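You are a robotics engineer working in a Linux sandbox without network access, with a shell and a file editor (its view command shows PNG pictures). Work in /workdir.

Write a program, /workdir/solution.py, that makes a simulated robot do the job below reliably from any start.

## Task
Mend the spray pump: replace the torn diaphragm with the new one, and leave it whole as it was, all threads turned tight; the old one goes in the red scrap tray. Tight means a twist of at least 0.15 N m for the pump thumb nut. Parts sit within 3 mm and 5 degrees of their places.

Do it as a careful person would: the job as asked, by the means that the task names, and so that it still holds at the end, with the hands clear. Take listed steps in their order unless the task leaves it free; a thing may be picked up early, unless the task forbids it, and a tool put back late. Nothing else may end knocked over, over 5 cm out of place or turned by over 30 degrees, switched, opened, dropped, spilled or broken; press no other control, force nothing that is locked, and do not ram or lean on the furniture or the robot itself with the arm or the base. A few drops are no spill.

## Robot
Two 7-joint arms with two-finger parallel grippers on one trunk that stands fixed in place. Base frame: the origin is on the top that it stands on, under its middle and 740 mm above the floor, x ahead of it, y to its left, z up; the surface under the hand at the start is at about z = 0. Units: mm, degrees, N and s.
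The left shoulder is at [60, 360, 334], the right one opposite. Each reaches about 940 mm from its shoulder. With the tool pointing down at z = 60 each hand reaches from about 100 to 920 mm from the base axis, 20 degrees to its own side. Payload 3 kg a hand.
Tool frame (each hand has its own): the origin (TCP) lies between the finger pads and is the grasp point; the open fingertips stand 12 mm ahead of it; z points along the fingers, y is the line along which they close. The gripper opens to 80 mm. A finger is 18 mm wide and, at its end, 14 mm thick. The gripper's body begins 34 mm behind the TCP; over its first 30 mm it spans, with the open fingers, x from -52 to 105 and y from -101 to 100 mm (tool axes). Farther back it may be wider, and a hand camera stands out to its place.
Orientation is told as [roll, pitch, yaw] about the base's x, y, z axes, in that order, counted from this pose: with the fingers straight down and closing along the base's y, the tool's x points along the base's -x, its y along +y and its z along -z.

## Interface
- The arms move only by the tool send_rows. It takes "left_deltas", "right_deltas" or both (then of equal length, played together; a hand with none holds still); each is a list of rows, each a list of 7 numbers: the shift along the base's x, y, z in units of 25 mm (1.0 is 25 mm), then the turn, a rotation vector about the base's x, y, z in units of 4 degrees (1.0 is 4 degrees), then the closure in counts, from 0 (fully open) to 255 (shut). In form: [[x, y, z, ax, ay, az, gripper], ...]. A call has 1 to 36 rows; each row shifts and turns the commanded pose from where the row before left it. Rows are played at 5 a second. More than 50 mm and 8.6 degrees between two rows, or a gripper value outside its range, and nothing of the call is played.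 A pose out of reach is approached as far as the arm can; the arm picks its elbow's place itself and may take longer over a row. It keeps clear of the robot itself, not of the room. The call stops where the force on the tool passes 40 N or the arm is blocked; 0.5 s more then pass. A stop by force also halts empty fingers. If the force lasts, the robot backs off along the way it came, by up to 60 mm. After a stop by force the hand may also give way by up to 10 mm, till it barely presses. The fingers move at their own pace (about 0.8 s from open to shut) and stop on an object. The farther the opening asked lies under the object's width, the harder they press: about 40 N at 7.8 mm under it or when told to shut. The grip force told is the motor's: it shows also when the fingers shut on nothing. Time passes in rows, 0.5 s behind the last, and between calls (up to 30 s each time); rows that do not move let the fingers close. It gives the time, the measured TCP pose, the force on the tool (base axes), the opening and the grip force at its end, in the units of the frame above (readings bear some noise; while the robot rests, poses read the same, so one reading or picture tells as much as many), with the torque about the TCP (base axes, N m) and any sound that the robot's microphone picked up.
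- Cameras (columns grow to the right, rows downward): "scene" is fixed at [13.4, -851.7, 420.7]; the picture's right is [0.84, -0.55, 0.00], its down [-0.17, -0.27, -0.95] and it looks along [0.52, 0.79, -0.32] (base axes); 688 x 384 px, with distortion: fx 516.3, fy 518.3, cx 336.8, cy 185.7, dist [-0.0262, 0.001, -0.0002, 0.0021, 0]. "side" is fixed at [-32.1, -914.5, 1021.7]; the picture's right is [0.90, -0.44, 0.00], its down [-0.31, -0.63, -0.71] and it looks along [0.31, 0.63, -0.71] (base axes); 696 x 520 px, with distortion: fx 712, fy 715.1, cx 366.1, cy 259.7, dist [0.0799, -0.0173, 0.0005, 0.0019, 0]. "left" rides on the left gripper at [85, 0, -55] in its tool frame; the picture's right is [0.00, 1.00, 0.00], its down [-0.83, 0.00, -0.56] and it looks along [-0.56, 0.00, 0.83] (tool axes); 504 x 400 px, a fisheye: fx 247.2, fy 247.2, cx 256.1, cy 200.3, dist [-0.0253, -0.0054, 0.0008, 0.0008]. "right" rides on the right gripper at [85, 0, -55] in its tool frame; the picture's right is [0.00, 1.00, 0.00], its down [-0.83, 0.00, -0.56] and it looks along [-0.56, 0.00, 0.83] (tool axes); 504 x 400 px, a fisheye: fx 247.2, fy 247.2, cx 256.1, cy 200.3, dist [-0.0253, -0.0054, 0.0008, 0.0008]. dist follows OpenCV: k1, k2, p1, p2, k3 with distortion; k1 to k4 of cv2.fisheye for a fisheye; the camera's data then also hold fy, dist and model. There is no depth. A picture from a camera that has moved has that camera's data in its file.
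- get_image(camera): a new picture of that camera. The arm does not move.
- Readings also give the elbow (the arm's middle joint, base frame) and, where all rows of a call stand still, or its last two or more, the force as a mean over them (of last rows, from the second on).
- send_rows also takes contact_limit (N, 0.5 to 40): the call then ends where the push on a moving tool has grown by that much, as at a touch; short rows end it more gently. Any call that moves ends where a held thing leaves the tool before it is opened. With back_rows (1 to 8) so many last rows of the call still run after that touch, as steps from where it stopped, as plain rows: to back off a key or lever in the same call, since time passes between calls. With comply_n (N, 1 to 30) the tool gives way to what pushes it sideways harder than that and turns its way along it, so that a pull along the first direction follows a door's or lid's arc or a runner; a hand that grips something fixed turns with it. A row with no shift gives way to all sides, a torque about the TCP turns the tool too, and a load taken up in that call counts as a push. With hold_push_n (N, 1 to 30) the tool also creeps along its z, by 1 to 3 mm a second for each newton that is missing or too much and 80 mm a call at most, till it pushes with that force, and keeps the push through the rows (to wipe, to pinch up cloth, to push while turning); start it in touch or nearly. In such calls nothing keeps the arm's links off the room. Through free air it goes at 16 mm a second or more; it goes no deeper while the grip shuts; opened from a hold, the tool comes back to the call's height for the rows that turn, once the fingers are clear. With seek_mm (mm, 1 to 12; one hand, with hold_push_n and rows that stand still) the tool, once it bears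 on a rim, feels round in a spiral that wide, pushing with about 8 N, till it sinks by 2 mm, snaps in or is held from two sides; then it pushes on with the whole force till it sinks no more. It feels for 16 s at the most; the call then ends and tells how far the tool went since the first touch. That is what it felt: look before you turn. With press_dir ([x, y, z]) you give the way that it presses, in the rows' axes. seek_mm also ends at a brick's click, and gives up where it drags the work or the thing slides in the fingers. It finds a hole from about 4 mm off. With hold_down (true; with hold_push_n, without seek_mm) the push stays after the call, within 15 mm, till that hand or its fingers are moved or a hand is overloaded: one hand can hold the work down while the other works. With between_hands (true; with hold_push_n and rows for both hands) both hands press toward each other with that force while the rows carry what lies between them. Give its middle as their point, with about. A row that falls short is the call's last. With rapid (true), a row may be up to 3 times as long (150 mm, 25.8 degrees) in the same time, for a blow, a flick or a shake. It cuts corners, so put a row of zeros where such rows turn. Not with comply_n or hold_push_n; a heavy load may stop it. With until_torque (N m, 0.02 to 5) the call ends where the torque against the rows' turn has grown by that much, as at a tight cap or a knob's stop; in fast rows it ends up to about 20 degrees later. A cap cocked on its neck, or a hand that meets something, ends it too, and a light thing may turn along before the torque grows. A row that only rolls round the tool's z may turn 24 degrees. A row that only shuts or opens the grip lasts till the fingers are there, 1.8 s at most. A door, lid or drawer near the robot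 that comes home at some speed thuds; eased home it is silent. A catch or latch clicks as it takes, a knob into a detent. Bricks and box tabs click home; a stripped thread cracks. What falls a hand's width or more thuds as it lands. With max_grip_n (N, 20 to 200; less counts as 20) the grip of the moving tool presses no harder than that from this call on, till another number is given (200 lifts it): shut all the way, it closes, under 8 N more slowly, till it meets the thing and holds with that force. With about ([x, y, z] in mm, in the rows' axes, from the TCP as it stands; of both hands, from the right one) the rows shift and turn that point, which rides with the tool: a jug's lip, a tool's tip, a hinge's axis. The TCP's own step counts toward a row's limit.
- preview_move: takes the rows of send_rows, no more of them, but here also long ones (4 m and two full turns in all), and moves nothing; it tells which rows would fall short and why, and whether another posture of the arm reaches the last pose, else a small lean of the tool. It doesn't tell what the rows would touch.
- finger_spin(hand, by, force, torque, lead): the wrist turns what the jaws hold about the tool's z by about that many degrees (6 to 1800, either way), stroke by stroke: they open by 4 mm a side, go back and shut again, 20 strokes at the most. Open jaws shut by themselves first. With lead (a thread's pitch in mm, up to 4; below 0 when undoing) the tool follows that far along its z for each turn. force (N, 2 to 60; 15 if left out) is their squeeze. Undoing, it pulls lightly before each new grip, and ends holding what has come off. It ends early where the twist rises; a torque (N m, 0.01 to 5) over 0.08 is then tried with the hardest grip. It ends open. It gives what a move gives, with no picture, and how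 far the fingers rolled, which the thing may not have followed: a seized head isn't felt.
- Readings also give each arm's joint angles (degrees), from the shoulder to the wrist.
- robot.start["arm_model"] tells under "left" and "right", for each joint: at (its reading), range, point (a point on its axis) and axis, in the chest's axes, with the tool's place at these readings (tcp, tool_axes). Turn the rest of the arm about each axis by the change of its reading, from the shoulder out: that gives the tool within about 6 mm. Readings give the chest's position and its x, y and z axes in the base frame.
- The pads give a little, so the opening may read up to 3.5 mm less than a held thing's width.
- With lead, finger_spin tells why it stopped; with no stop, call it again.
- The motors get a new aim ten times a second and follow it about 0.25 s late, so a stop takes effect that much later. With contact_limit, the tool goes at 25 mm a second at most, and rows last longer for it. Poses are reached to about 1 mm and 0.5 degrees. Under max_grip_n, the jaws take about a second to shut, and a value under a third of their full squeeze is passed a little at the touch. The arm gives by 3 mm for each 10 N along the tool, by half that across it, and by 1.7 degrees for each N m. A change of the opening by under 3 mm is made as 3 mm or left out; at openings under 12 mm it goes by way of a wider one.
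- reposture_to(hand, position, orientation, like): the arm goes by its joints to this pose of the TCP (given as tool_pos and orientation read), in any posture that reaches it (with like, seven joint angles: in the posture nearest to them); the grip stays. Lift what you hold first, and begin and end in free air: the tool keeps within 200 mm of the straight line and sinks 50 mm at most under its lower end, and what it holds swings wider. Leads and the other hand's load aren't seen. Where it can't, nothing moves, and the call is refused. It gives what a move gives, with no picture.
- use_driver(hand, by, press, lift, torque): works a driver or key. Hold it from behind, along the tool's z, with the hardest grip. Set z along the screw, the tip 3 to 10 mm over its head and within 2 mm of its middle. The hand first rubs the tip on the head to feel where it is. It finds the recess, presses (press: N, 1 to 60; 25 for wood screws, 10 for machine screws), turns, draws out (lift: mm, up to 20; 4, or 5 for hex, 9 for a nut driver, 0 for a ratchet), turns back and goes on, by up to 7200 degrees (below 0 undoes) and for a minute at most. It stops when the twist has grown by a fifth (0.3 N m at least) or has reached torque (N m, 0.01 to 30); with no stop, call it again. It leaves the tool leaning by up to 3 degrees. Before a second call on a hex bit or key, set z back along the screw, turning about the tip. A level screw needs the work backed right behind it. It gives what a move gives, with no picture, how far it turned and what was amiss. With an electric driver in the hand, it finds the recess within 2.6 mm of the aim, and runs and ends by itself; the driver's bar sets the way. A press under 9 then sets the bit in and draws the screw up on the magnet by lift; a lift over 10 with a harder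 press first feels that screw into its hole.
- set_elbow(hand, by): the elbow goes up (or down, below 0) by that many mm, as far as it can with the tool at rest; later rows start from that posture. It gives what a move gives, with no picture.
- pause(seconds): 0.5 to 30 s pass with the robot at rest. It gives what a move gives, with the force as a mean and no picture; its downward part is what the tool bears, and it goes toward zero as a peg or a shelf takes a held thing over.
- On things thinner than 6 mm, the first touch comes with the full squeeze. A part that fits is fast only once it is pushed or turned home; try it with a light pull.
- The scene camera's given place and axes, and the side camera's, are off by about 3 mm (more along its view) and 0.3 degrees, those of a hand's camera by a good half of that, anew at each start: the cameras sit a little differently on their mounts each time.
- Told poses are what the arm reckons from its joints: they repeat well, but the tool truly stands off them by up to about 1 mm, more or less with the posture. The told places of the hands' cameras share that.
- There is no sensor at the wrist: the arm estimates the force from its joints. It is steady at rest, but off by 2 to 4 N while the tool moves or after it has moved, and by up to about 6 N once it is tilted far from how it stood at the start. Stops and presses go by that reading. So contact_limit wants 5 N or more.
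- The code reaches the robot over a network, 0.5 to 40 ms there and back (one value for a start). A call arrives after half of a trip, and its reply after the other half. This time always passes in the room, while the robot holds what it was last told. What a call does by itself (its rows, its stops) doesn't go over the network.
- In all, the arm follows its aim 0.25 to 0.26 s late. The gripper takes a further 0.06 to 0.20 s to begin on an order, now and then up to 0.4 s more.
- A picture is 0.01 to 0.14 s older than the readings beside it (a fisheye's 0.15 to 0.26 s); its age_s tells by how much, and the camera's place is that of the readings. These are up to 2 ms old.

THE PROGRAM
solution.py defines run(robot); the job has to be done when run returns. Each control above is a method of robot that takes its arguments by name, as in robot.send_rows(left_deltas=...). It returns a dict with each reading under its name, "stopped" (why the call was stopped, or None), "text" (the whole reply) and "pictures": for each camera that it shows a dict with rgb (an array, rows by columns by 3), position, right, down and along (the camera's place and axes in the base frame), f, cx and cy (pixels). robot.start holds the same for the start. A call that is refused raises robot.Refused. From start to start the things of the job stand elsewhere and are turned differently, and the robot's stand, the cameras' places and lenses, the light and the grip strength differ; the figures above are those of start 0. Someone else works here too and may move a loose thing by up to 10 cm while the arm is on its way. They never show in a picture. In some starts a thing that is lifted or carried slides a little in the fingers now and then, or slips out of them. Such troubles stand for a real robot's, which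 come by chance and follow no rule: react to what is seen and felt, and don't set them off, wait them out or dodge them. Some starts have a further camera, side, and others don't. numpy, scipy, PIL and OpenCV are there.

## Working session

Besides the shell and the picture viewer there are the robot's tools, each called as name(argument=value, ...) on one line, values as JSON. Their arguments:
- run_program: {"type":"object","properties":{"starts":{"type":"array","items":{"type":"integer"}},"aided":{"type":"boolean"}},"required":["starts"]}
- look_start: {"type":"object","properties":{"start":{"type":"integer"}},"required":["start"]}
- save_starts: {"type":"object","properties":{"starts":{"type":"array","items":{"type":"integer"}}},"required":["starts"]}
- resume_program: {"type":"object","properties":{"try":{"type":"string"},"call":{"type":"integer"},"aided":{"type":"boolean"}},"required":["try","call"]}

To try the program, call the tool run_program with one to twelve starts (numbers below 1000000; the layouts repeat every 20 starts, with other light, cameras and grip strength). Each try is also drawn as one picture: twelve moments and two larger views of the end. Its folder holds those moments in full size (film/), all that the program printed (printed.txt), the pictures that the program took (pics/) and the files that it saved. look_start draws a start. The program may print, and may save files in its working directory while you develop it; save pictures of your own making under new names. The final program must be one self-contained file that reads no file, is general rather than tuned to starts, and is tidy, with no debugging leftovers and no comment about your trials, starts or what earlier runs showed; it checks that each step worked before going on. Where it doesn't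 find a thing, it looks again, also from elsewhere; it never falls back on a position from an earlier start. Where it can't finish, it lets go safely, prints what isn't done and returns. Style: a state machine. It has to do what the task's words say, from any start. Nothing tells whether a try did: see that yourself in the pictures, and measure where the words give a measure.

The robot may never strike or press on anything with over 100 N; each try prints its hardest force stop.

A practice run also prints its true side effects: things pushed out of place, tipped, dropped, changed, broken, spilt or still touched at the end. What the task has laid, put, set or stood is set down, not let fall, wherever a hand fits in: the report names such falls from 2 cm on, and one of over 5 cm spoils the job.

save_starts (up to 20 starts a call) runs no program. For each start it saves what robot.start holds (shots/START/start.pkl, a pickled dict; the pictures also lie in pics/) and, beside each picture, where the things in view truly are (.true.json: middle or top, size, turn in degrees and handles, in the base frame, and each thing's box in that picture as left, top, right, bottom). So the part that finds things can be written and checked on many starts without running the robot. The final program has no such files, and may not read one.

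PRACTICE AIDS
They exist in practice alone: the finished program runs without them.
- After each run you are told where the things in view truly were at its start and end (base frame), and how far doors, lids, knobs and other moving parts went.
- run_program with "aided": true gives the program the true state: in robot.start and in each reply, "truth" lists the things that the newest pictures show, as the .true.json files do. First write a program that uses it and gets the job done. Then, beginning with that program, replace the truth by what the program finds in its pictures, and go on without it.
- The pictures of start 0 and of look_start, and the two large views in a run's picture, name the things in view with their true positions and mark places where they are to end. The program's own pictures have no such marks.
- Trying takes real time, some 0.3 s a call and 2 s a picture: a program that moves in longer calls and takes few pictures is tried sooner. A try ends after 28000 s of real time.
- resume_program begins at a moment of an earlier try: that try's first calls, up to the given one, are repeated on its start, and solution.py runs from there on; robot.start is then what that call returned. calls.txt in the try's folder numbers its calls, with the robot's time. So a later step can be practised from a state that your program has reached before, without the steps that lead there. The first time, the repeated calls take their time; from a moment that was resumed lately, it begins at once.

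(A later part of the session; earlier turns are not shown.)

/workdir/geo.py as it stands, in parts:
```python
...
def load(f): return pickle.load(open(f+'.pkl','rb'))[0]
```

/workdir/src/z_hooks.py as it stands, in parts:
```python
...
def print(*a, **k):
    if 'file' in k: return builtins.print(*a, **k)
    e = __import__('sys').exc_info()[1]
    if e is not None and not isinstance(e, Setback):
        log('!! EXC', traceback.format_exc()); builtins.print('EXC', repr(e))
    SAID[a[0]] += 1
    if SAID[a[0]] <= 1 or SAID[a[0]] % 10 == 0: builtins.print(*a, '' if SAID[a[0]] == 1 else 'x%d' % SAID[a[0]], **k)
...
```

```bash
cd /workdir/runs; grep -h "swing" 043_start*/log.txt | cut -c1-150 | head -12; python3 - <<'EOF'
import pickle,glob
last=None
for f in sorted(glob.glob('/workdir/runs/043_start78/*.pkl')):
    d=pickle.load(open(f,'rb'))
    print(f[-24:], [ (t['name'][-7:],t.get('centre',t.get('top'))) for t in (d['truth'] or []) if 'leaf' in t['name'] or 'tray' in t['name']]) if d['truth'] else 0
EOF
grep "!!\|any_grip" 043_start78/log.txt | cut -c1-200; ls 043_start78/film
```

```text
    0.0   swing right [ 380 -680  420] [-46.0, -19.3, 0.9, 126.1, 0.3, 73.3, -45.2]
    7.9   swing left [330  60 380] [47.1, -27.4, 0.9, 139.1, 0.2, 68.3, -45.4]
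    0.0   swing right [ 380 -680  420] [-46.2, -19.3, 1.0, 126.2, 0.4, 73.1, -45.3]
    6.4   swing left [330  60 380] [46.4, -27.3, 1.4, 139.1, 0.8, 68.2, -45.7]
  506.6   swing left [405.  452.9 300. ] [-14.6, -32.3, -0.6, 155.0, -0.1, 57.3, -45.0]
  666.4   swing left [380 680 420] [-46.3, -19.4, 1.3, 126.2, 0.5, 73.2, -45.5]
  669.7   swing right [330 -60 380] [46.8, -27.2, 1.2, 138.8, 0.4, 68.5, -45.3]
  736.8   swing right [ 380 -680  420] [-46.3, -19.3, 0.9, 126.2, 0.6, 73.1, -45.3]
  740.9   swing left [330  60 380] [46.9, -27.5, 0.9, 139.2, 0.6, 68.1, -45.3]
    0.0   swing right [ 380 -680  420] [-46.1, -19.4, 0.9, 126.2, 0.4, 73.1, -45.4]
    7.0   swing left [330  60 380] [46.1, -27.1, 1.7, 138.9, 0.6, 68.5, -45.7]
  393.8   swing left [504.6 373.9 300. ] [-1.7, -15.5, -0.2, 140.6, 0.2, 54.7, -45.2]
3_start78/001_survey.pkl [('ap tray', [250.0, 280.0, 4.0]), ('leaflet', [560.0, -155.0, 133.0]), ('ap tray', [250.0, 280.0, 11.0])]
3_start78/002_survey.pkl [('ap tray', [250.0, 280.0, 4.0]), ('leaflet', [560.0, -155.0, 133.0])]
tart78/003_calibrate.pkl [('ap tray', [250.0, 280.0, 4.0]), ('leaflet', [560.0, -155.0, 133.0]), ('ap tray', [250.0, 280.0, 11.0])]
tart78/004_calibrate.pkl [('ap tray', [250.0, 280.0, 4.0]), ('leaflet', [560.0, -155.0, 133.0]), ('ap tray', [250.0, 280.0, 11.0])]
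tart78/005_calibrate.pkl [('ap tray', [250.0, 280.0, 4.0]), ('leaflet', [560.0, -155.0, 133.0]), ('ap tray', [250.0, 280.0, 11.0])]
tart78/006_calibrate.pkl [('ap tray', [250.0, 280.0, 4.0]), ('leaflet', [560.0, -155.0, 133.0]), ('ap tray', [250.0, 280.0, 11.0])]
tart78/007_calibrate.pkl [('ap tray', [250.0, 280.0, 4.0]), ('leaflet', [560.0, -155.0, 133.0]), ('ap tray', [250.0, 280.0, 11.0])]
_start78/008_unscrew.pkl [('ap tray', [250.0, 280.0, 4.0]), ('leaflet', [560.0, -155.0, 133.0]), ('ap tray', [250.0, 280.0, 11.0])]
_start78/009_unscrew.pkl [('ap tray', [250.0, 280.0, 4.0]), ('leaflet', [560.0, -155.0, 133.0]), ('ap tray', [250.0, 280.0, 11.0])]
_start78/010_unscrew.pkl [('ap tray', [250.0, 280.0, 4.0]), ('ap tray', [250.0, 280.0, 11.0]), ('leaflet', [560.0, -155.0, 133.0])]
_start78/011_unscrew.pkl [('ap tray', [250.0, 280.0, 4.0]), ('ap tray', [250.0, 280.0, 11.0]), ('leaflet', [560.0, -155.0, 133.0])]
_start78/012_unscrew.pkl [('ap tray', [250.0, 280.0, 4.0]), ('leaflet', [560.0, -155.0, 133.0]), ('ap tray', [250.0, 280.0, 11.0])]
_start78/013_unscrew.pkl [('ap tray', [250.0, 280.0, 4.0]), ('leaflet', [560.0, -155.0, 133.0]), ('ap tray', [250.0, 280.0, 11.0])]
_start78/014_unscrew.pkl [('ap tray', [250.0, 280.0, 4.0]), ('leaflet', [560.0, -155.0, 133.0])]
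_start78/015_unscrew.pkl [('ap tray', [250.0, 280.0, 4.0]), ('leaflet', [560.0, -155.0, 133.0])]
tart78/016_set_aside.pkl [('ap tray', [250.0, 280.0, 4.0]), ('leaflet', [560.0, -155.0, 133.0]), ('ap tray', [250.0, 280.0, 11.0])]
tart78/017_set_aside.pkl [('ap tray', [250.0, 280.0, 4.0]), ('leaflet', [560.0, -155.0, 133.0]), ('ap tray', [250.0, 280.0, 11.0])]
043_start78/018_find.pkl [('ap tray', [250.0, 280.0, 4.0]), ('leaflet', [560.0, -155.0, 133.0]), ('ap tray', [250.0, 280.0, 11.0])]
043_start78/019_find.pkl [('ap tray', [250.0, 280.0, 4.0]), ('leaflet', [560.0, -155.0, 133.0]), ('ap tray', [250.0, 280.0, 11.0])]
043_start78/020_find.pkl [('ap tray', [250.0, 280.0, 4.0]), ('leaflet', [560.0, -155.0, 133.0]), ('ap tray', [250.0, 280.0, 11.0])]
tart78/021_set_aside.pkl [('ap tray', [250.0, 280.0, 4.0]), ('leaflet', [560.0, -155.0, 133.0]), ('ap tray', [250.0, 280.0, 11.0])]
tart78/022_set_aside.pkl [('leaflet', [560.0, -155.0, 133.0]), ('ap tray', [250.0, 280.0, 11.0])]
tart78/023_set_aside.pkl [('ap tray', [250.0, 280.0, 11.0]), ('leaflet', [570.0, -164.0, 133.0])]
043_start78/024_find.pkl [('ap tray', [250.0, 280.0, 4.0]), ('ap tray', [250.0, 280.0, 11.0]), ('leaflet', [576.0, -177.0, 133.0])]
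043_start78/025_find.pkl [('ap tray', [250.0, 280.0, 4.0]), ('ap tray', [250.0, 280.0, 11.0]), ('leaflet', [576.0, -177.0, 133.0])]
043_start78/026_find.pkl [('ap tray', [250.0, 280.0, 4.0]), ('ap tray', [250.0, 280.0, 11.0]), ('leaflet', [576.0, -177.0, 133.0])]
tart78/027_set_aside.pkl [('ap tray', [250.0, 280.0, 4.0]), ('ap tray', [250.0, 280.0, 11.0]), ('leaflet', [576.0, -177.0, 133.0])]
tart78/028_set_aside.pkl [('ap tray', [250.0, 280.0, 4.0]), ('ap tray', [250.0, 280.0, 11.0])]
043_start78/029_find.pkl [('ap tray', [250.0, 280.0, 4.0]), ('ap tray', [250.0, 280.0, 11.0])]
043_start78/030_find.pkl [('ap tray', [250.0, 280.0, 4.0]), ('ap tray', [250.0, 280.0, 11.0])]
043_start78/031_find.pkl [('ap tray', [250.0, 280.0, 4.0]), ('ap tray', [250.0, 280.0, 11.0])]
043_start78/032_find.pkl [('ap tray', [250.0, 280.0, 4.0]), ('ap tray', [250.0, 280.0, 11.0]), ('leaflet', [576.0, -177.0, 133.0])]
043_start78/033_find.pkl [('ap tray', [250.0, 280.0, 4.0]), ('ap tray', [250.0, 280.0, 11.0]), ('leaflet', [576.0, -177.0, 133.0])]
043_start78/034_find.pkl [('ap tray', [250.0, 280.0, 4.0]), ('ap tray', [250.0, 280.0, 11.0]), ('leaflet', [576.0, -177.0, 133.0])]
043_start78/035_find.pkl [('ap tray', [250.0, 280.0, 4.0]), ('ap tray', [250.0, 280.0, 11.0]), ('leaflet', [576.0, -177.0, 133.0])]
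043_start78/036_find.pkl [('ap tray', [250.0, 280.0, 4.0]), ('ap tray', [250.0, 280.0, 11.0]), ('leaflet', [576.0, -177.0, 133.0])]
tart78/037_set_aside.pkl [('ap tray', [250.0, 280.0, 4.0]), ('leaflet', [576.0, -177.0, 133.0]), ('ap tray', [250.0, 280.0, 11.0])]
tart78/038_set_aside.pkl [('ap tray', [250.0, 280.0, 4.0]), ('leaflet', [576.0, -177.0, 133.0]), ('ap tray', [250.0, 280.0, 11.0])]
tart78/039_set_aside.pkl [('ap tray', [250.0, 280.0, 4.0]), ('ap tray', [250.0, 280.0, 11.0]), ('leaflet', [576.0, -177.0, 133.0])]
tart78/040_set_aside.pkl [('ap tray', [250.0, 280.0, 4.0]), ('ap tray', [250.0, 280.0, 11.0]), ('leaflet', [576.0, -177.0, 133.0])]
_start78/041_discard.pkl [('ap tray', [250.0, 280.0, 4.0]), ('leaflet', [576.0, -177.0, 133.0]), ('ap tray', [250.0, 280.0, 11.0])]
_start78/042_discard.pkl [('ap tray', [250.0, 280.0, 4.0]), ('leaflet', [576.0, -177.0, 133.0]), ('ap tray', [250.0, 280.0, 11.0])]
_start78/043_discard.pkl [('ap tray', [250.0, 280.0, 4.0]), ('ap tray', [250.0, 280.0, 11.0])]
_start78/044_discard.pkl [('ap tray', [250.0, 280.0, 4.0]), ('ap tray', [250.0, 280.0, 11.0])]
_start78/045_discard.pkl [('ap tray', [254.0, 278.0, 4.0]), ('ap tray', [254.0, 278.0, 11.0])]
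/043_start78/046_fit.pkl [('ap tray', [254.0, 278.0, 4.0]), ('leaflet', [576.0, -177.0, 133.0])]
/043_start78/047_fit.pkl [('ap tray', [254.0, 278.0, 4.0]), ('leaflet', [576.0, -177.0, 133.0])]
/043_start78/048_fit.pkl [('ap tray', [254.0, 278.0, 4.0]), ('leaflet', [576.0, -177.0, 133.0])]
/043_start78/049_fit.pkl [('ap tray', [254.0, 278.0, 4.0]), ('leaflet', [576.0, -177.0, 133.0]), ('ap tray', [254.0, 278.0, 11.0])]
/043_start78/050_fit.pkl [('ap tray', [254.0, 278.0, 4.0]), ('leaflet', [576.0, -177.0, 133.0]), ('ap tray', [254.0, 278.0, 11.0])]
/043_start78/051_fit.pkl [('ap tray', [254.0, 278.0, 4.0]), ('ap tray', [254.0, 278.0, 11.0]), ('leaflet', [576.0, -177.0, 133.0])]
/043_start78/052_fit.pkl [('ap tray', [254.0, 278.0, 4.0]), ('ap tray', [254.0, 278.0, 11.0]), ('leaflet', [576.0, -177.0, 133.0])]
/043_start78/053_fit.pkl [('ap tray', [254.0, 278.0, 4.0]), ('ap tray', [254.0, 278.0, 11.0]), ('leaflet', [576.0, -177.0, 133.0])]
/043_start78/054_fit.pkl [('ap tray', [254.0, 278.0, 4.0]), ('leaflet', [576.0, -177.0, 133.0]), ('ap tray', [254.0, 278.0, 11.0])]
/043_start78/055_fit.pkl [('ap tray', [254.0, 278.0, 4.0]), ('leaflet', [576.0, -177.0, 133.0]), ('ap tray', [254.0, 278.0, 11.0])]
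/043_start78/056_fit.pkl [('ap tray', [254.0, 278.0, 4.0]), ('ap tray', [254.0, 278.0, 11.0]), ('leaflet', [576.0, -177.0, 133.0])]
/043_start78/057_fit.pkl [('ap tray', [254.0, 278.0, 4.0]), ('ap tray', [254.0, 278.0, 11.0]), ('leaflet', [576.0, -177.0, 133.0])]
/043_start78/058_fit.pkl [('ap tray', [254.0, 278.0, 4.0]), ('ap tray', [254.0, 278.0, 11.0]), ('leaflet', [576.0, -177.0, 133.0])]
/043_start78/059_fit.pkl [('ap tray', [254.0, 278.0, 4.0]), ('leaflet', [576.0, -177.0, 133.0]), ('ap tray', [254.0, 278.0, 11.0])]
/043_start78/060_fit.pkl [('ap tray', [254.0, 278.0, 4.0]), ('leaflet', [576.0, -177.0, 133.0]), ('ap tray', [254.0, 278.0, 11.0])]
start78/061_screw_on.pkl [('ap tray', [254.0, 278.0, 4.0]), ('ap tray', [254.0, 278.0, 11.0]), ('leaflet', [576.0, -177.0, 133.0])]
start78/062_screw_on.pkl [('ap tray', [254.0, 278.0, 4.0]), ('ap tray', [254.0, 278.0, 11.0]), ('leaflet', [576.0, -177.0, 133.0])]
start78/063_screw_on.pkl [('ap tray', [254.0, 278.0, 4.0]), ('ap tray', [254.0, 278.0, 11.0]), ('leaflet', [576.0, -177.0, 133.0])]
043_start78/064_find.pkl [('ap tray', [254.0, 278.0, 4.0]), ('ap tray', [254.0, 278.0, 11.0]), ('leaflet', [576.0, -177.0, 133.0])]
043_start78/065_find.pkl [('ap tray', [254.0, 278.0, 4.0]), ('ap tray', [254.0, 278.0, 11.0]), ('leaflet', [576.0, -177.0, 133.0])]
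043_start78/066_find.pkl [('ap tray', [254.0, 278.0, 4.0]), ('ap tray', [254.0, 278.0, 11.0]), ('leaflet', [576.0, -177.0, 133.0])]
start78/067_screw_on.pkl [('ap tray', [254.0, 278.0, 4.0]), ('ap tray', [254.0, 278.0, 11.0]), ('leaflet', [576.0, -177.0, 133.0])]
start78/068_screw_on.pkl [('ap tray', [254.0, 278.0, 11.0]), ('leaflet', [576.0, -177.0, 133.0])]
start78/069_screw_on.pkl [('ap tray', [254.0, 278.0, 11.0]), ('leaflet', [576.0, -177.0, 133.0])]
start78/070_screw_on.pkl [('ap tray', [254.0, 278.0, 11.0]), ('leaflet', [576.0, -177.0, 133.0])]
start78/071_screw_on.pkl [('ap tray', [254.0, 278.0, 4.0]), ('leaflet', [576.0, -177.0, 133.0]), ('ap tray', [254.0, 278.0, 11.0])]
start78/072_screw_on.pkl [('ap tray', [254.0, 278.0, 4.0]), ('leaflet', [576.0, -177.0, 133.0])]
start78/073_screw_on.pkl [('leaflet', [576.0, -177.0, 133.0])]
start78/074_screw_on.pkl [('leaflet', [576.0, -177.0, 133.0])]
start78/075_screw_on.pkl [('leaflet', [576.0, -177.0, 133.0]), ('ap tray', [254.0, 278.0, 11.0])]
start78/076_screw_on.pkl [('ap tray', [254.0, 278.0, 4.0]), ('leaflet', [576.0, -177.0, 133.0]), ('ap tray', [254.0, 278.0, 11.0])]
_start78/077_tighten.pkl [('ap tray', [254.0, 278.0, 4.0]), ('leaflet', [576.0, -177.0, 133.0]), ('ap tray', [254.0, 278.0, 11.0])]
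_start78/078_tighten.pkl [('leaflet', [576.0, -177.0, 133.0]), ('ap tray', [254.0, 278.0, 11.0])]
_start78/079_tighten.pkl [('ap tray', [254.0, 278.0, 4.0]), ('leaflet', [576.0, -177.0, 133.0]), ('ap tray', [254.0, 278.0, 11.0])]
_start78/080_tighten.pkl [('leaflet', [576.0, -177.0, 133.0]), ('ap tray', [254.0, 278.0, 11.0])]
_start78/081_tighten.pkl [('leaflet', [576.0, -177.0, 133.0]), ('ap tray', [254.0, 278.0, 11.0])]
_start78/082_tighten.pkl [('leaflet', [576.0, -177.0, 133.0]), ('ap tray', [254.0, 278.0, 11.0])]
_start78/083_tighten.pkl [('leaflet', [576.0, -177.0, 133.0]), ('ap tray', [254.0, 278.0, 11.0])]
_start78/084_tighten.pkl [('leaflet', [576.0, -177.0, 133.0]), ('ap tray', [254.0, 278.0, 11.0])]
_start78/085_tighten.pkl [('leaflet', [576.0, -177.0, 133.0]), ('ap tray', [254.0, 278.0, 11.0])]
_start78/086_tighten.pkl [('leaflet', [576.0, -177.0, 133.0]), ('ap tray', [254.0, 278.0, 11.0])]
_start78/087_inspect.pkl [('leaflet', [576.0, -177.0, 133.0]), ('ap tray', [254.0, 278.0, 11.0])]
_start78/088_inspect.pkl [('leaflet', [576.0, -177.0, 133.0]), ('ap tray', [254.0, 278.0, 11.0])]
  252.3 !! INJECT drop of pump head [276.6 -45.   96. ]
  252.3 !! SETBACK it slipped out of the fingers
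  265.7   !! truth [([332.0, -17.0, 10.0], 9.0, 180)] | seen [332.1 -16.8  10.7] astray
  265.7   any_grip (array([355. ,  -7. ,  22.7,   4.3, -29.7,   0. ,   8.4]), 54, 'slant', 95)
  280.6   any_grip (array([355.3,  -6.5,  22.3,   4.5, -29.7,   0. ,   8.5]), 54, 'slant', 95)
  320.6   !! truth [([362.0, 243.0, 10.0], -2.0, 180)] | seen [362.  243.8  10.5] astray
  320.6   any_grip (array([395.7, 249.2,  22.9,   1.4,  50. ,  -0. ,  -1.9]), 54, 'slant', 70)
  334.2   any_grip (array([393.9, 249.1,  21.7,   1.5,  50. ,  -0. ,  -1.9]), 54, 'slant', 70)
  350.0 !! INJECT drop of pump head [410.6 221.1  94.8]
  350.0 !! SETBACK it slipped out of the fingers
  353.1   !! unwind [126.9, -62.8, -107.7, 120.8, -29.4, 95.9, -33.8]
  372.9   !! truth [([329.0, 135.0, 10.0], -16.0, 0)] | seen [328.4 135.6  11.3] table
  393.9   !! truth [([329.0, 135.0, 10.0], -16.0, 0)] | seen [328.8 135.1  11. ] table
  580.5 !! INJECT drop of inlet thumb nut [257.3 -25.9 103.5]
  580.5 !! SETBACK it slipped out of the fingers
  594.3   !! truth [([267.0, -12.0, 14.0], 24.0, 0), ([350.0, -181.0, 14.0], 89.0, 0)] | seen [267.1 -11.9  13.7] table
00_0s.png
01_35s.png
02_71s.png
03_128s.png
04_184s.png
05_259s.png
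06_343s.png
07_473s.png
08_596s.png
09_736s.png
10_864s.png
11_1006s.png
```

View /workdir/runs/043_start78/film.png

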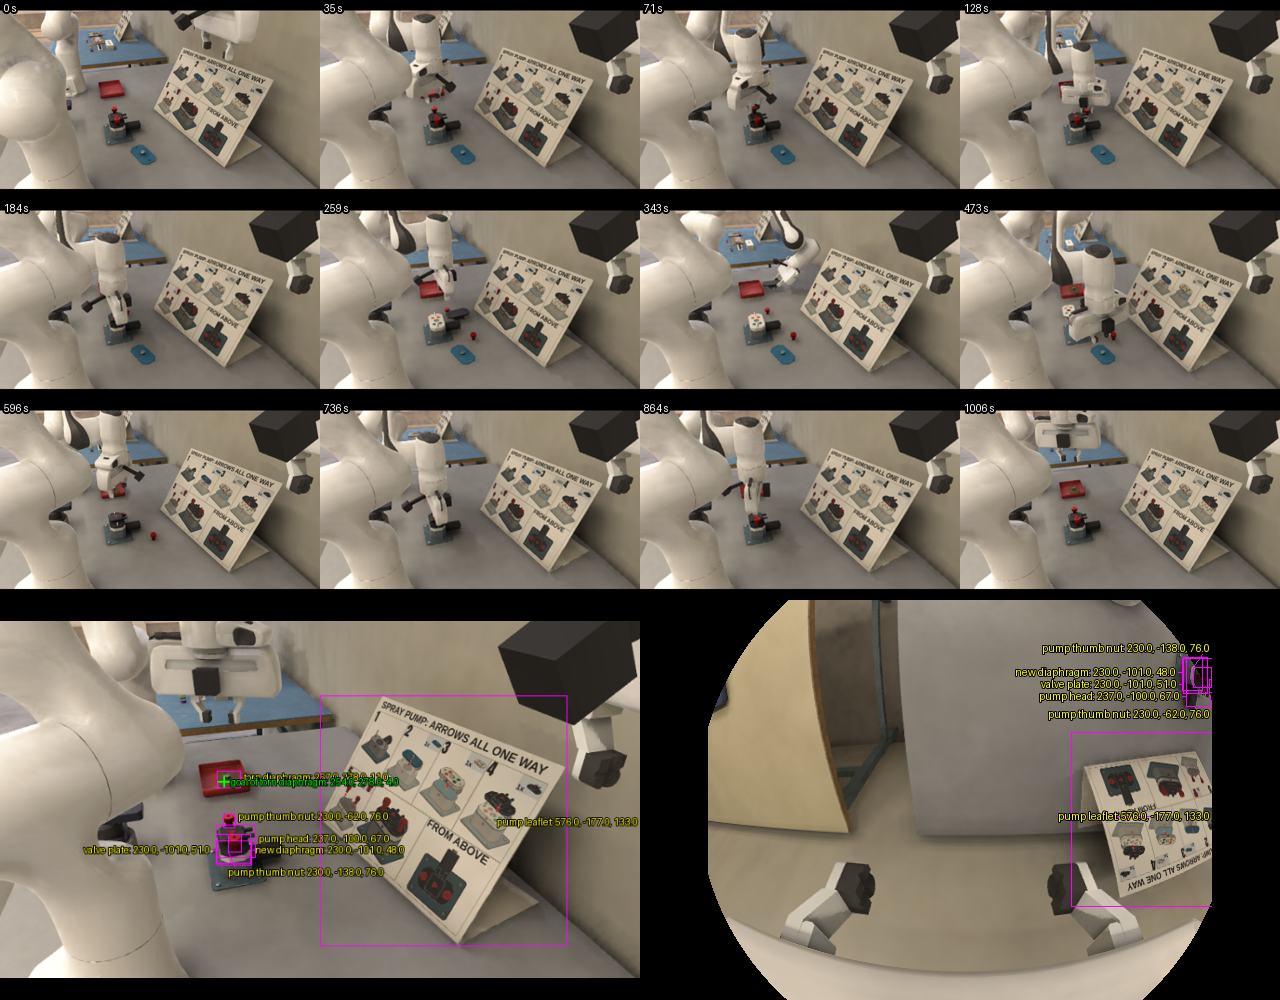

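```bash
cd /workdir; ls; wc -l src/*.py; cat src/build.sh; cat sumlog.sh
```

```text
aided1.py
aided2.py
cols.py
crop.py
geo.py
lib.py
mont.py
pics
runs
shots
solution.py
src
start0
sumlog.sh
t0.py
t1.py
t2.py
v
   263 src/a_geometry.py
    64 src/b_shapes.py
   352 src/c_vision.py
   231 src/d_hand.py
    40 src/dev.py
    63 src/dims.py
   385 src/e_bench.py
   554 src/f_job.py
     4 src/show.py
    11 src/t1.py
    17 src/t2.py
    23 src/t3.py
     9 src/t4.py
    35 src/t5.py
     7 src/t6.py
    11 src/t7.py
     4 src/t8.py
     8 src/t9.py
    80 src/z_hooks.py
    31 src/zz_shapes_param.py
  2192 total
#!/bin/bash
# build.sh [final | extra hook files]
cd /workdir/src
if [ "$1" = final ]; then cat [a-y]_*.py > ../solution.py; else cat [a-y]_*.py z_hooks.py "$@" > ../solution.py; fi
python3 -c "import ast;ast.parse(open('/workdir/solution.py').read())" && wc -l ../solution.py
#!/bin/bash
for d in /workdir/runs/$1_start*; do echo "--- $(basename $d)"; grep -h "!!\|any_grip\|see_anyhow\|grip force\|grasp False" $d/log.txt | cut -c1-${2:-150} | head -${3:-14}; grep -h "spin" $d/log.txt | sed 's/.*spin (\([0-9]*\).0, .\(.\{0,14\}\).*/\1 \2/; s/the twist at t//' | tr '\n' ','; echo; done
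```

```bash
cd /workdir/src; cat a_geometry.py b_shapes.py
```

```text
"""Mend the spray pump: take it apart, swap the diaphragm, put it together and tighten its nuts.

Units are mm, degrees, N and s. A pose is a 4 x 4 matrix in the base frame. A part's own frame has
its origin under its middle, x along the pump's arrow and z up.
"""
import re
from collections import namedtuple
from contextlib import suppress
from functools import cache, cached_property
from itertools import islice, product

import cv2
import numpy as np
from scipy.spatial.transform import Rotation

UP = np.array([0.0, 0.0, 1.0])


# ---------------------------------------------------------------------------- poses

def turn(rotvec):
    return Rotation.from_rotvec(rotvec, degrees=True).as_matrix()


def pose(place=(0, 0, 0), rotation=np.eye(3)):
    result = np.eye(4)
    result[:3, :3], result[:3, 3] = rotation, place
    return result


def level(x, y, z=0.0, yaw=0.0):
    return pose((x, y, z), turn(UP * yaw))


def apply(frame, points):
    return np.asarray(points, float) @ frame[:3, :3].T + frame[:3, 3]


def inverse(frame):
    return pose(-frame[:3, :3].T @ frame[:3, 3], frame[:3, :3].T)


def shifted(frame, shift):
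    return pose(frame[:3, 3] + shift, frame[:3, :3])


def nudged(frame, six, pivot=(0, 0, 0)):
    """The pose shifted by six[:3] and turned by six[3:] about pivot, all in its own axes."""
    rotation = turn(six[3:])
    return frame @ pose(six[:3] + pivot - rotation @ pivot, rotation)


def unit(vectors):
    return vectors / np.maximum(np.linalg.norm(vectors, axis=-1, keepdims=True), 1e-9)


def wrap(angle, half=180.0):
    return (angle + half) % (2 * half) - half


def heading(vector):
    return np.degrees(np.arctan2(vector[1], vector[0]))


def angle_between(a, b):
    return np.degrees(np.arctan2(np.linalg.norm(np.cross(a, b)), np.dot(a, b)))


def tilt(frame):
    return angle_between(frame[:3, 2], UP)


def swing(start, end):
    """The rotation vector of the shortest turn from one direction to another."""
    return unit(np.cross(start, end)) * angle_between(start, end)


def gap(a, b):
    """The distance between two poses as seen from above."""
    return np.linalg.norm(a[:2, 3] - b[:2, 3])


# ---------------------------------------------------------------------------- shapes

def circle(radius, x=0.0, y=0.0, sides=20):
    angles = np.arange(sides) * 2 * np.pi / sides
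    return np.c_[x + radius * np.cos(angles), y + radius * np.sin(angles)]


def rectangle(x0, x1, y0, y1):
    return np.array([[x0, y0], [x1, y0], [x1, y1], [x0, y1]], float)


def rounded(length, width, radius, steps=4):
    """A rectangle with round corners; with one step they are cut straight."""
    corners = []
    for k, (sx, sy) in enumerate(((1, 1), (-1, 1), (-1, -1), (1, -1))):
        angles = (k + np.arange(steps + 1) / steps) * np.pi / 2
        corners.append(np.c_[sx * (length / 2 - radius) + radius * np.cos(angles),
                             sy * (width / 2 - radius) + radius * np.sin(angles)])
    return np.vstack(corners)


class Prism:
    """A convex outline raised from low to high. Without height it is a mark on a face that looks up (or down)."""

    def __init__(self, colour, outline, low, high=None, frame=np.eye(4), facing=1, sharp=True):
        self.colour, self.outline, self.frame = colour, np.asarray(outline, float), frame
        self.low, self.high = low, low if high is None else high
        self.solid, self.facing, self.sharp = high is not None, facing, sharp
        sides = np.roll(self.outline, -1, 0) - self.outline
        self.lengths = np.linalg.norm(sides, axis=1)
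        self.along = np.c_[unit(sides), np.zeros(len(sides))]
        self.outward = np.cross(self.along, UP)
        self.offsets = (self.outward[:, :2] * self.outline).sum(1)

    def moved(self, frame):
        return Prism(self.colour, self.outline, self.low, self.high if self.solid else None,
                     frame @ self.frame, self.facing, self.sharp)

    @cached_property
    def planes(self):
        normals = np.vstack([self.outward, UP, -UP]) @ self.frame[:3, :3].T
        return normals, np.r_[self.offsets, self.high, -self.low] + normals @ self.frame[:3, 3]

    def corners(self):
        return apply(self.frame, [(x, y, z) for x, y in self.outline for z in (self.low, self.high)])

    def distance(self, points):
        normals, offsets = self.planes
        return (points @ normals.T - offsets).max(-1)

    def blocks(self, points, rays):
        """Whether it stands between each point and that point plus its ray."""
        normals, offsets = self.planes
        room, rate = offsets - 0.15 - points @ normals.T, rays @ normals.T
        reach = room / np.where(np.abs(rate) < 1e-9, 1e-9, rate)
        enter = np.where(rate <= -1e-9, reach, 0).max(-1)
        leave = np.where(rate > -1e-9, reach, 1).min(-1)
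        return np.maximum(enter, 0) < np.minimum(leave, 1)

    def rim(self, step):
        """Evenly spaced points of the outline, and the side that each lies on."""
        ends = np.cumsum(self.lengths)
        count = max(12, round(ends[-1] / step))
        way = (np.arange(count) + 0.5) * ends[-1] / count
        side = np.searchsorted(ends, way)
        return self.outline[side] + self.along[side, :2] * (way - ends[side] + self.lengths[side])[:, None], side

    def levels(self, step):
        count = max(1, round((self.high - self.low) / step))
        return self.low + (np.arange(count) + 0.5) * (self.high - self.low) / count

    def skin(self, step):
        """Rows of point, normal and area that cover its faces."""
        low, high = self.outline.min(0), self.outline.max(0)
        counts = np.maximum(3, np.round((high - low) / step)).astype(int)
        cell = (high - low) / counts
        grid = low + (np.indices(counts).reshape(2, -1).T + 0.5) * cell
        grid = grid[(grid @ self.outward[:, :2].T <= self.offsets).all(1)]
        faces = ((self.high, 1), (self.low, -1)) if self.solid else ((self.low, self.facing),)
        rows = [(*xy, z, 0, 0, way, cell.prod()) for z, way in faces for xy in grid]
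        if self.solid:
            points, side = self.rim(step)
            levels = self.levels(step)
            area = self.lengths.sum() * (self.high - self.low) / len(points) / len(levels)
            rows += [(*xy, z, *self.outward[k], area) for z in levels for xy, k in zip(points, side)]
        rows = np.array(rows)
        return np.c_[apply(self.frame, rows[:, :3]), rows[:, 3:6] @ self.frame[:3, :3].T, rows[:, 6]]

    def edges(self, step):
        """Rows of point, tangent and the normals of the two faces that meet there."""
        points, side = self.rim(step)
        faces = ((self.high, 1), (self.low, -1)) if self.solid else ((self.low, self.facing),)
        rows = [((*xy, z), self.along[k], UP * way, self.outward[k])
                for z, way in faces for xy, k in zip(points, side)]
        if self.solid:
            rows += [((*xy, z), UP, self.outward[k - 1], self.outward[k])
                     for z in self.levels(step) for k, xy in enumerate(self.outline)]
        rows = np.array(rows) @ self.frame[:3, :3].T
        rows[:, 0] += self.frame[:3, 3]
        return rows


def directions(count):
    """Directions spread evenly over the sphere."""
    z = 1 - (2 * np.arange(count) + 1) / count
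    angles = np.arange(count) * np.pi * (3 - np.sqrt(5))
    return np.c_[np.sqrt(1 - z * z) * np.cos(angles), np.sqrt(1 - z * z) * np.sin(angles), z]


SIGHTS = directions(150)


class Shape:
    """A thing made of prisms; step is the spacing of the points that stand for its faces."""

    def __init__(self, prisms, step=6.0):
        self.prisms, self.step = list(prisms), step
        self.solids = [prism for prism in self.prisms if prism.solid]
        self.corners = np.vstack([prism.corners() for prism in self.solids])
        self.low, self.high = self.corners.min(0), self.corners.max(0)
        self.middle = (self.low + self.high) / 2
        self.radius = np.linalg.norm(self.corners - self.middle, axis=1).max()

    def at(self, frame):
        return [prism.moved(frame) for prism in self.prisms]

    def distance(self, points):
        return np.min([prism.distance(points) for prism in self.solids], 0)

    def hides(self, points, rays):
        return np.any([prism.blocks(points, rays) for prism in self.solids], 0)

    def lowest(self, frame):
        return apply(frame, self.corners)[:, 2].min()

    @cached_property
    def wire(self):
        """Points along the edges of its solids."""
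        return np.vstack([self.corners, *(prism.edges(self.step)[:, 0] for prism in self.solids)])

    @cached_property
    def skin(self):
        """Surface points, their colours, and the area that each shows toward every one of SIGHTS."""
        marks = [prism for prism in self.prisms if not prism.solid]
        rows, colours = [], []
        for prism in self.prisms:
            own = prism.skin(self.step)
            keep = self.distance(own[:, :3] + 0.3 * own[:, 3:6]) > 0
            for mark in marks if prism.solid else ():
                keep &= mark.distance(own[:, :3]) > 0.01
            rows.append(own[keep])
            colours += [prism.colour] * keep.sum()
        rows = np.vstack(rows)
        points = rows[:, :3]
        shown = np.maximum(SIGHTS @ rows[:, 3:6].T, 0) * rows[:, 6]
        for areas, sight in zip(shown, SIGHTS):
            areas[self.hides(points, np.broadcast_to(sight * 1000, points.shape))] = 0
        return points, np.array(colours), shown.astype(np.float32)

    @cached_property
    def edges(self):
        """Edge points as in Prism.edges, their colours, and whether each belongs to a mark."""
        parts = [(prism, prism.edges(min(self.step / 2, 2.5))) for prism in self.prisms if prism.sharp]
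        return (np.vstack([rows for _, rows in parts]),
                np.concatenate([[prism.colour] * len(rows) for prism, rows in parts]),
                np.concatenate([[not prism.solid] * len(rows) for prism, rows in parts]))


def clearance(shape, frame, things, enough=50.0):
    """The least room between a shape and some (shape, pose) pairs; more than enough is not told."""
    least = enough
    for other, place in things:
        relative = inverse(place) @ frame
        if np.linalg.norm(apply(relative, shape.middle) - other.middle) < shape.radius + other.radius + least:
            for solids, points in ((other, apply(relative, shape.wire)), (shape, apply(inverse(relative), other.wire))):
                near = np.maximum(solids.low - points, points - solids.high).max(1) < max(least, 0)
                if near.any():
                    least = min(least, solids.distance(points[near]).min())
            if least <= -5:
                break
    return least


# ---------------------------------------------------------------------------- the things of the job

STUDS = (-38.0, 38.0)
STUD_TOP = 73.0
OUTLINE = rounded(98, 54, 13.1, 1)
SIDEWAYS = pose(rotation=turn((-90, 0, 0)))
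LENGTHWAYS = pose(rotation=np.array([[0, 0, 1], [1, 0, 0], [0, 1, 0]]))


def bores(radius, places, top):
    return [Prism("hole", circle(radius, x), z, facing=way) for x in places for z, way in ((top, 1), (0, -1))]


def diaphragm(colour):
    return Shape([Prism(colour, OUTLINE, 0, 3), Prism("metal", circle(7.3), 3, 13), *bores(3.1, STUDS, 3)])


NEW, TORN = diaphragm("blue"), diaphragm("brown")
NUT = Shape([Prism("red", circle(6.2), 0, 17.5), Prism("red", circle(10.75, sides=24), 17.5, 27),
             *bores(2.6, [0], 27)], step=3)
VALVE = Shape([Prism("white", OUTLINE, 0, 12), *bores(3.1, STUDS, 12), *bores(9.4, [0], 12),
               *(Prism(colour, circle(6.7, x, y), 12) for colour, x in (("orange", -21), ("green", 21))
                 for y in (-11, 11))])
HEAD = Shape([Prism("black", OUTLINE, 0, 6), Prism("black", rounded(45, 48, 7), 6, 20, sharp=False),
              Prism("red", [(-6.2, -8.3), (10.4, 0), (-6.2, 8.3)], 20), *bores(3.1, STUDS, 6),
              *(Prism("black", circle(3.7, x, -13, 12), 20, 39.8, SIDEWAYS) for x in (-11, 11))])
BLOCK = Shape([Prism("slate", rounded(129.6, 99.6, 8.5), 0, 5), Prism("metal", OUTLINE, 5, 42, sharp=False),
               Prism("black", circle(16.5, 0, -22.2), 27, 87.5, SIDEWAYS)], step=8)
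BODY = Shape([*BLOCK.prisms, *(Prism("metal", circle(2.5, x, 0, 8), 42, STUD_TOP, sharp=False) for x in STUDS),
              *(Prism("metal", circle(5, x, y, 6), 5, 9, sharp=False) for x in (-54, 54) for y in (-39, 39))], step=8)
TRAY = Shape([Prism("red", rounded(170, 120, 12), 0, 22)], step=12)
TRAY_FLOOR = 4.0
TRAY_WALLS = Shape([Prism("red", rectangle(-85, 85, -60, 60), 0, TRAY_FLOOR),
                    *(Prism("red", rectangle(x, x + 7, -60, 60), 0, 22) for x in (-85, 78)),
                    *(Prism("red", rectangle(-85, 85, y, y + 7), 0, 22) for y in (-60, 53))], step=8)
LEAFLET = Shape([Prism("paper", [(-96, 0), (96, 0), (36, 265)], -210, 210, LENGTHWAYS)], step=20)
PUMP = Shape([*BODY.prisms, *VALVE.at(level(0, 0, 45)), *HEAD.at(level(0, 0, 57)),
              *(prism for x in STUDS for prism in NUT.at(level(x, 0, 63)))], step=7)


# ---------------------------------------------------------------------------- the robot's own shapes

DOWN = np.diag([-1.0, 1.0, -1.0])
FINGERTIP = 12.5
STAND = Shape([Prism("black", circle(55, sides=12), 0, 600),
               *(Prism("white", circle(85, 60, y, 12), 0, 330) for y in (-360, 360))], step=20)
KNUCKLE = Shape([Prism("white", circle(66, sides=12), -62, 62)], step=20)
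PALM = Shape([Prism("white", rectangle(-24, 24, -102, 102), -106, -34),
              Prism("black", rectangle(20, 108, -20, 20), -100, -46),
              Prism("black", rectangle(-53, -20, -18, 18), -86, -42),
              Prism("white", circle(92, sides=12), -147, -106),
              Prism("white", circle(48, sides=12), -270, -147)], step=12)


@cache
def fingers(opening):
    """Both fingers at an opening in whole millimetres, in the tool frame."""
    pad = [(0, -5), (15, -5), (14, FINGERTIP), (0, FINGERTIP)]
    link = [(7, -5), (11, -35), (28, -35), (27, -20), (15, -5)]
    frames = [pose((0, side * opening / 2, 0), np.array([[0, side, 0], [0, 0, 1], [side, 0, 0]]).T) for side in (1, -1)]
    return Shape([Prism("black", outline, -half, half, frame)
                  for frame in frames for outline, half in ((pad, 9), (link, 10.5))], step=3)
```

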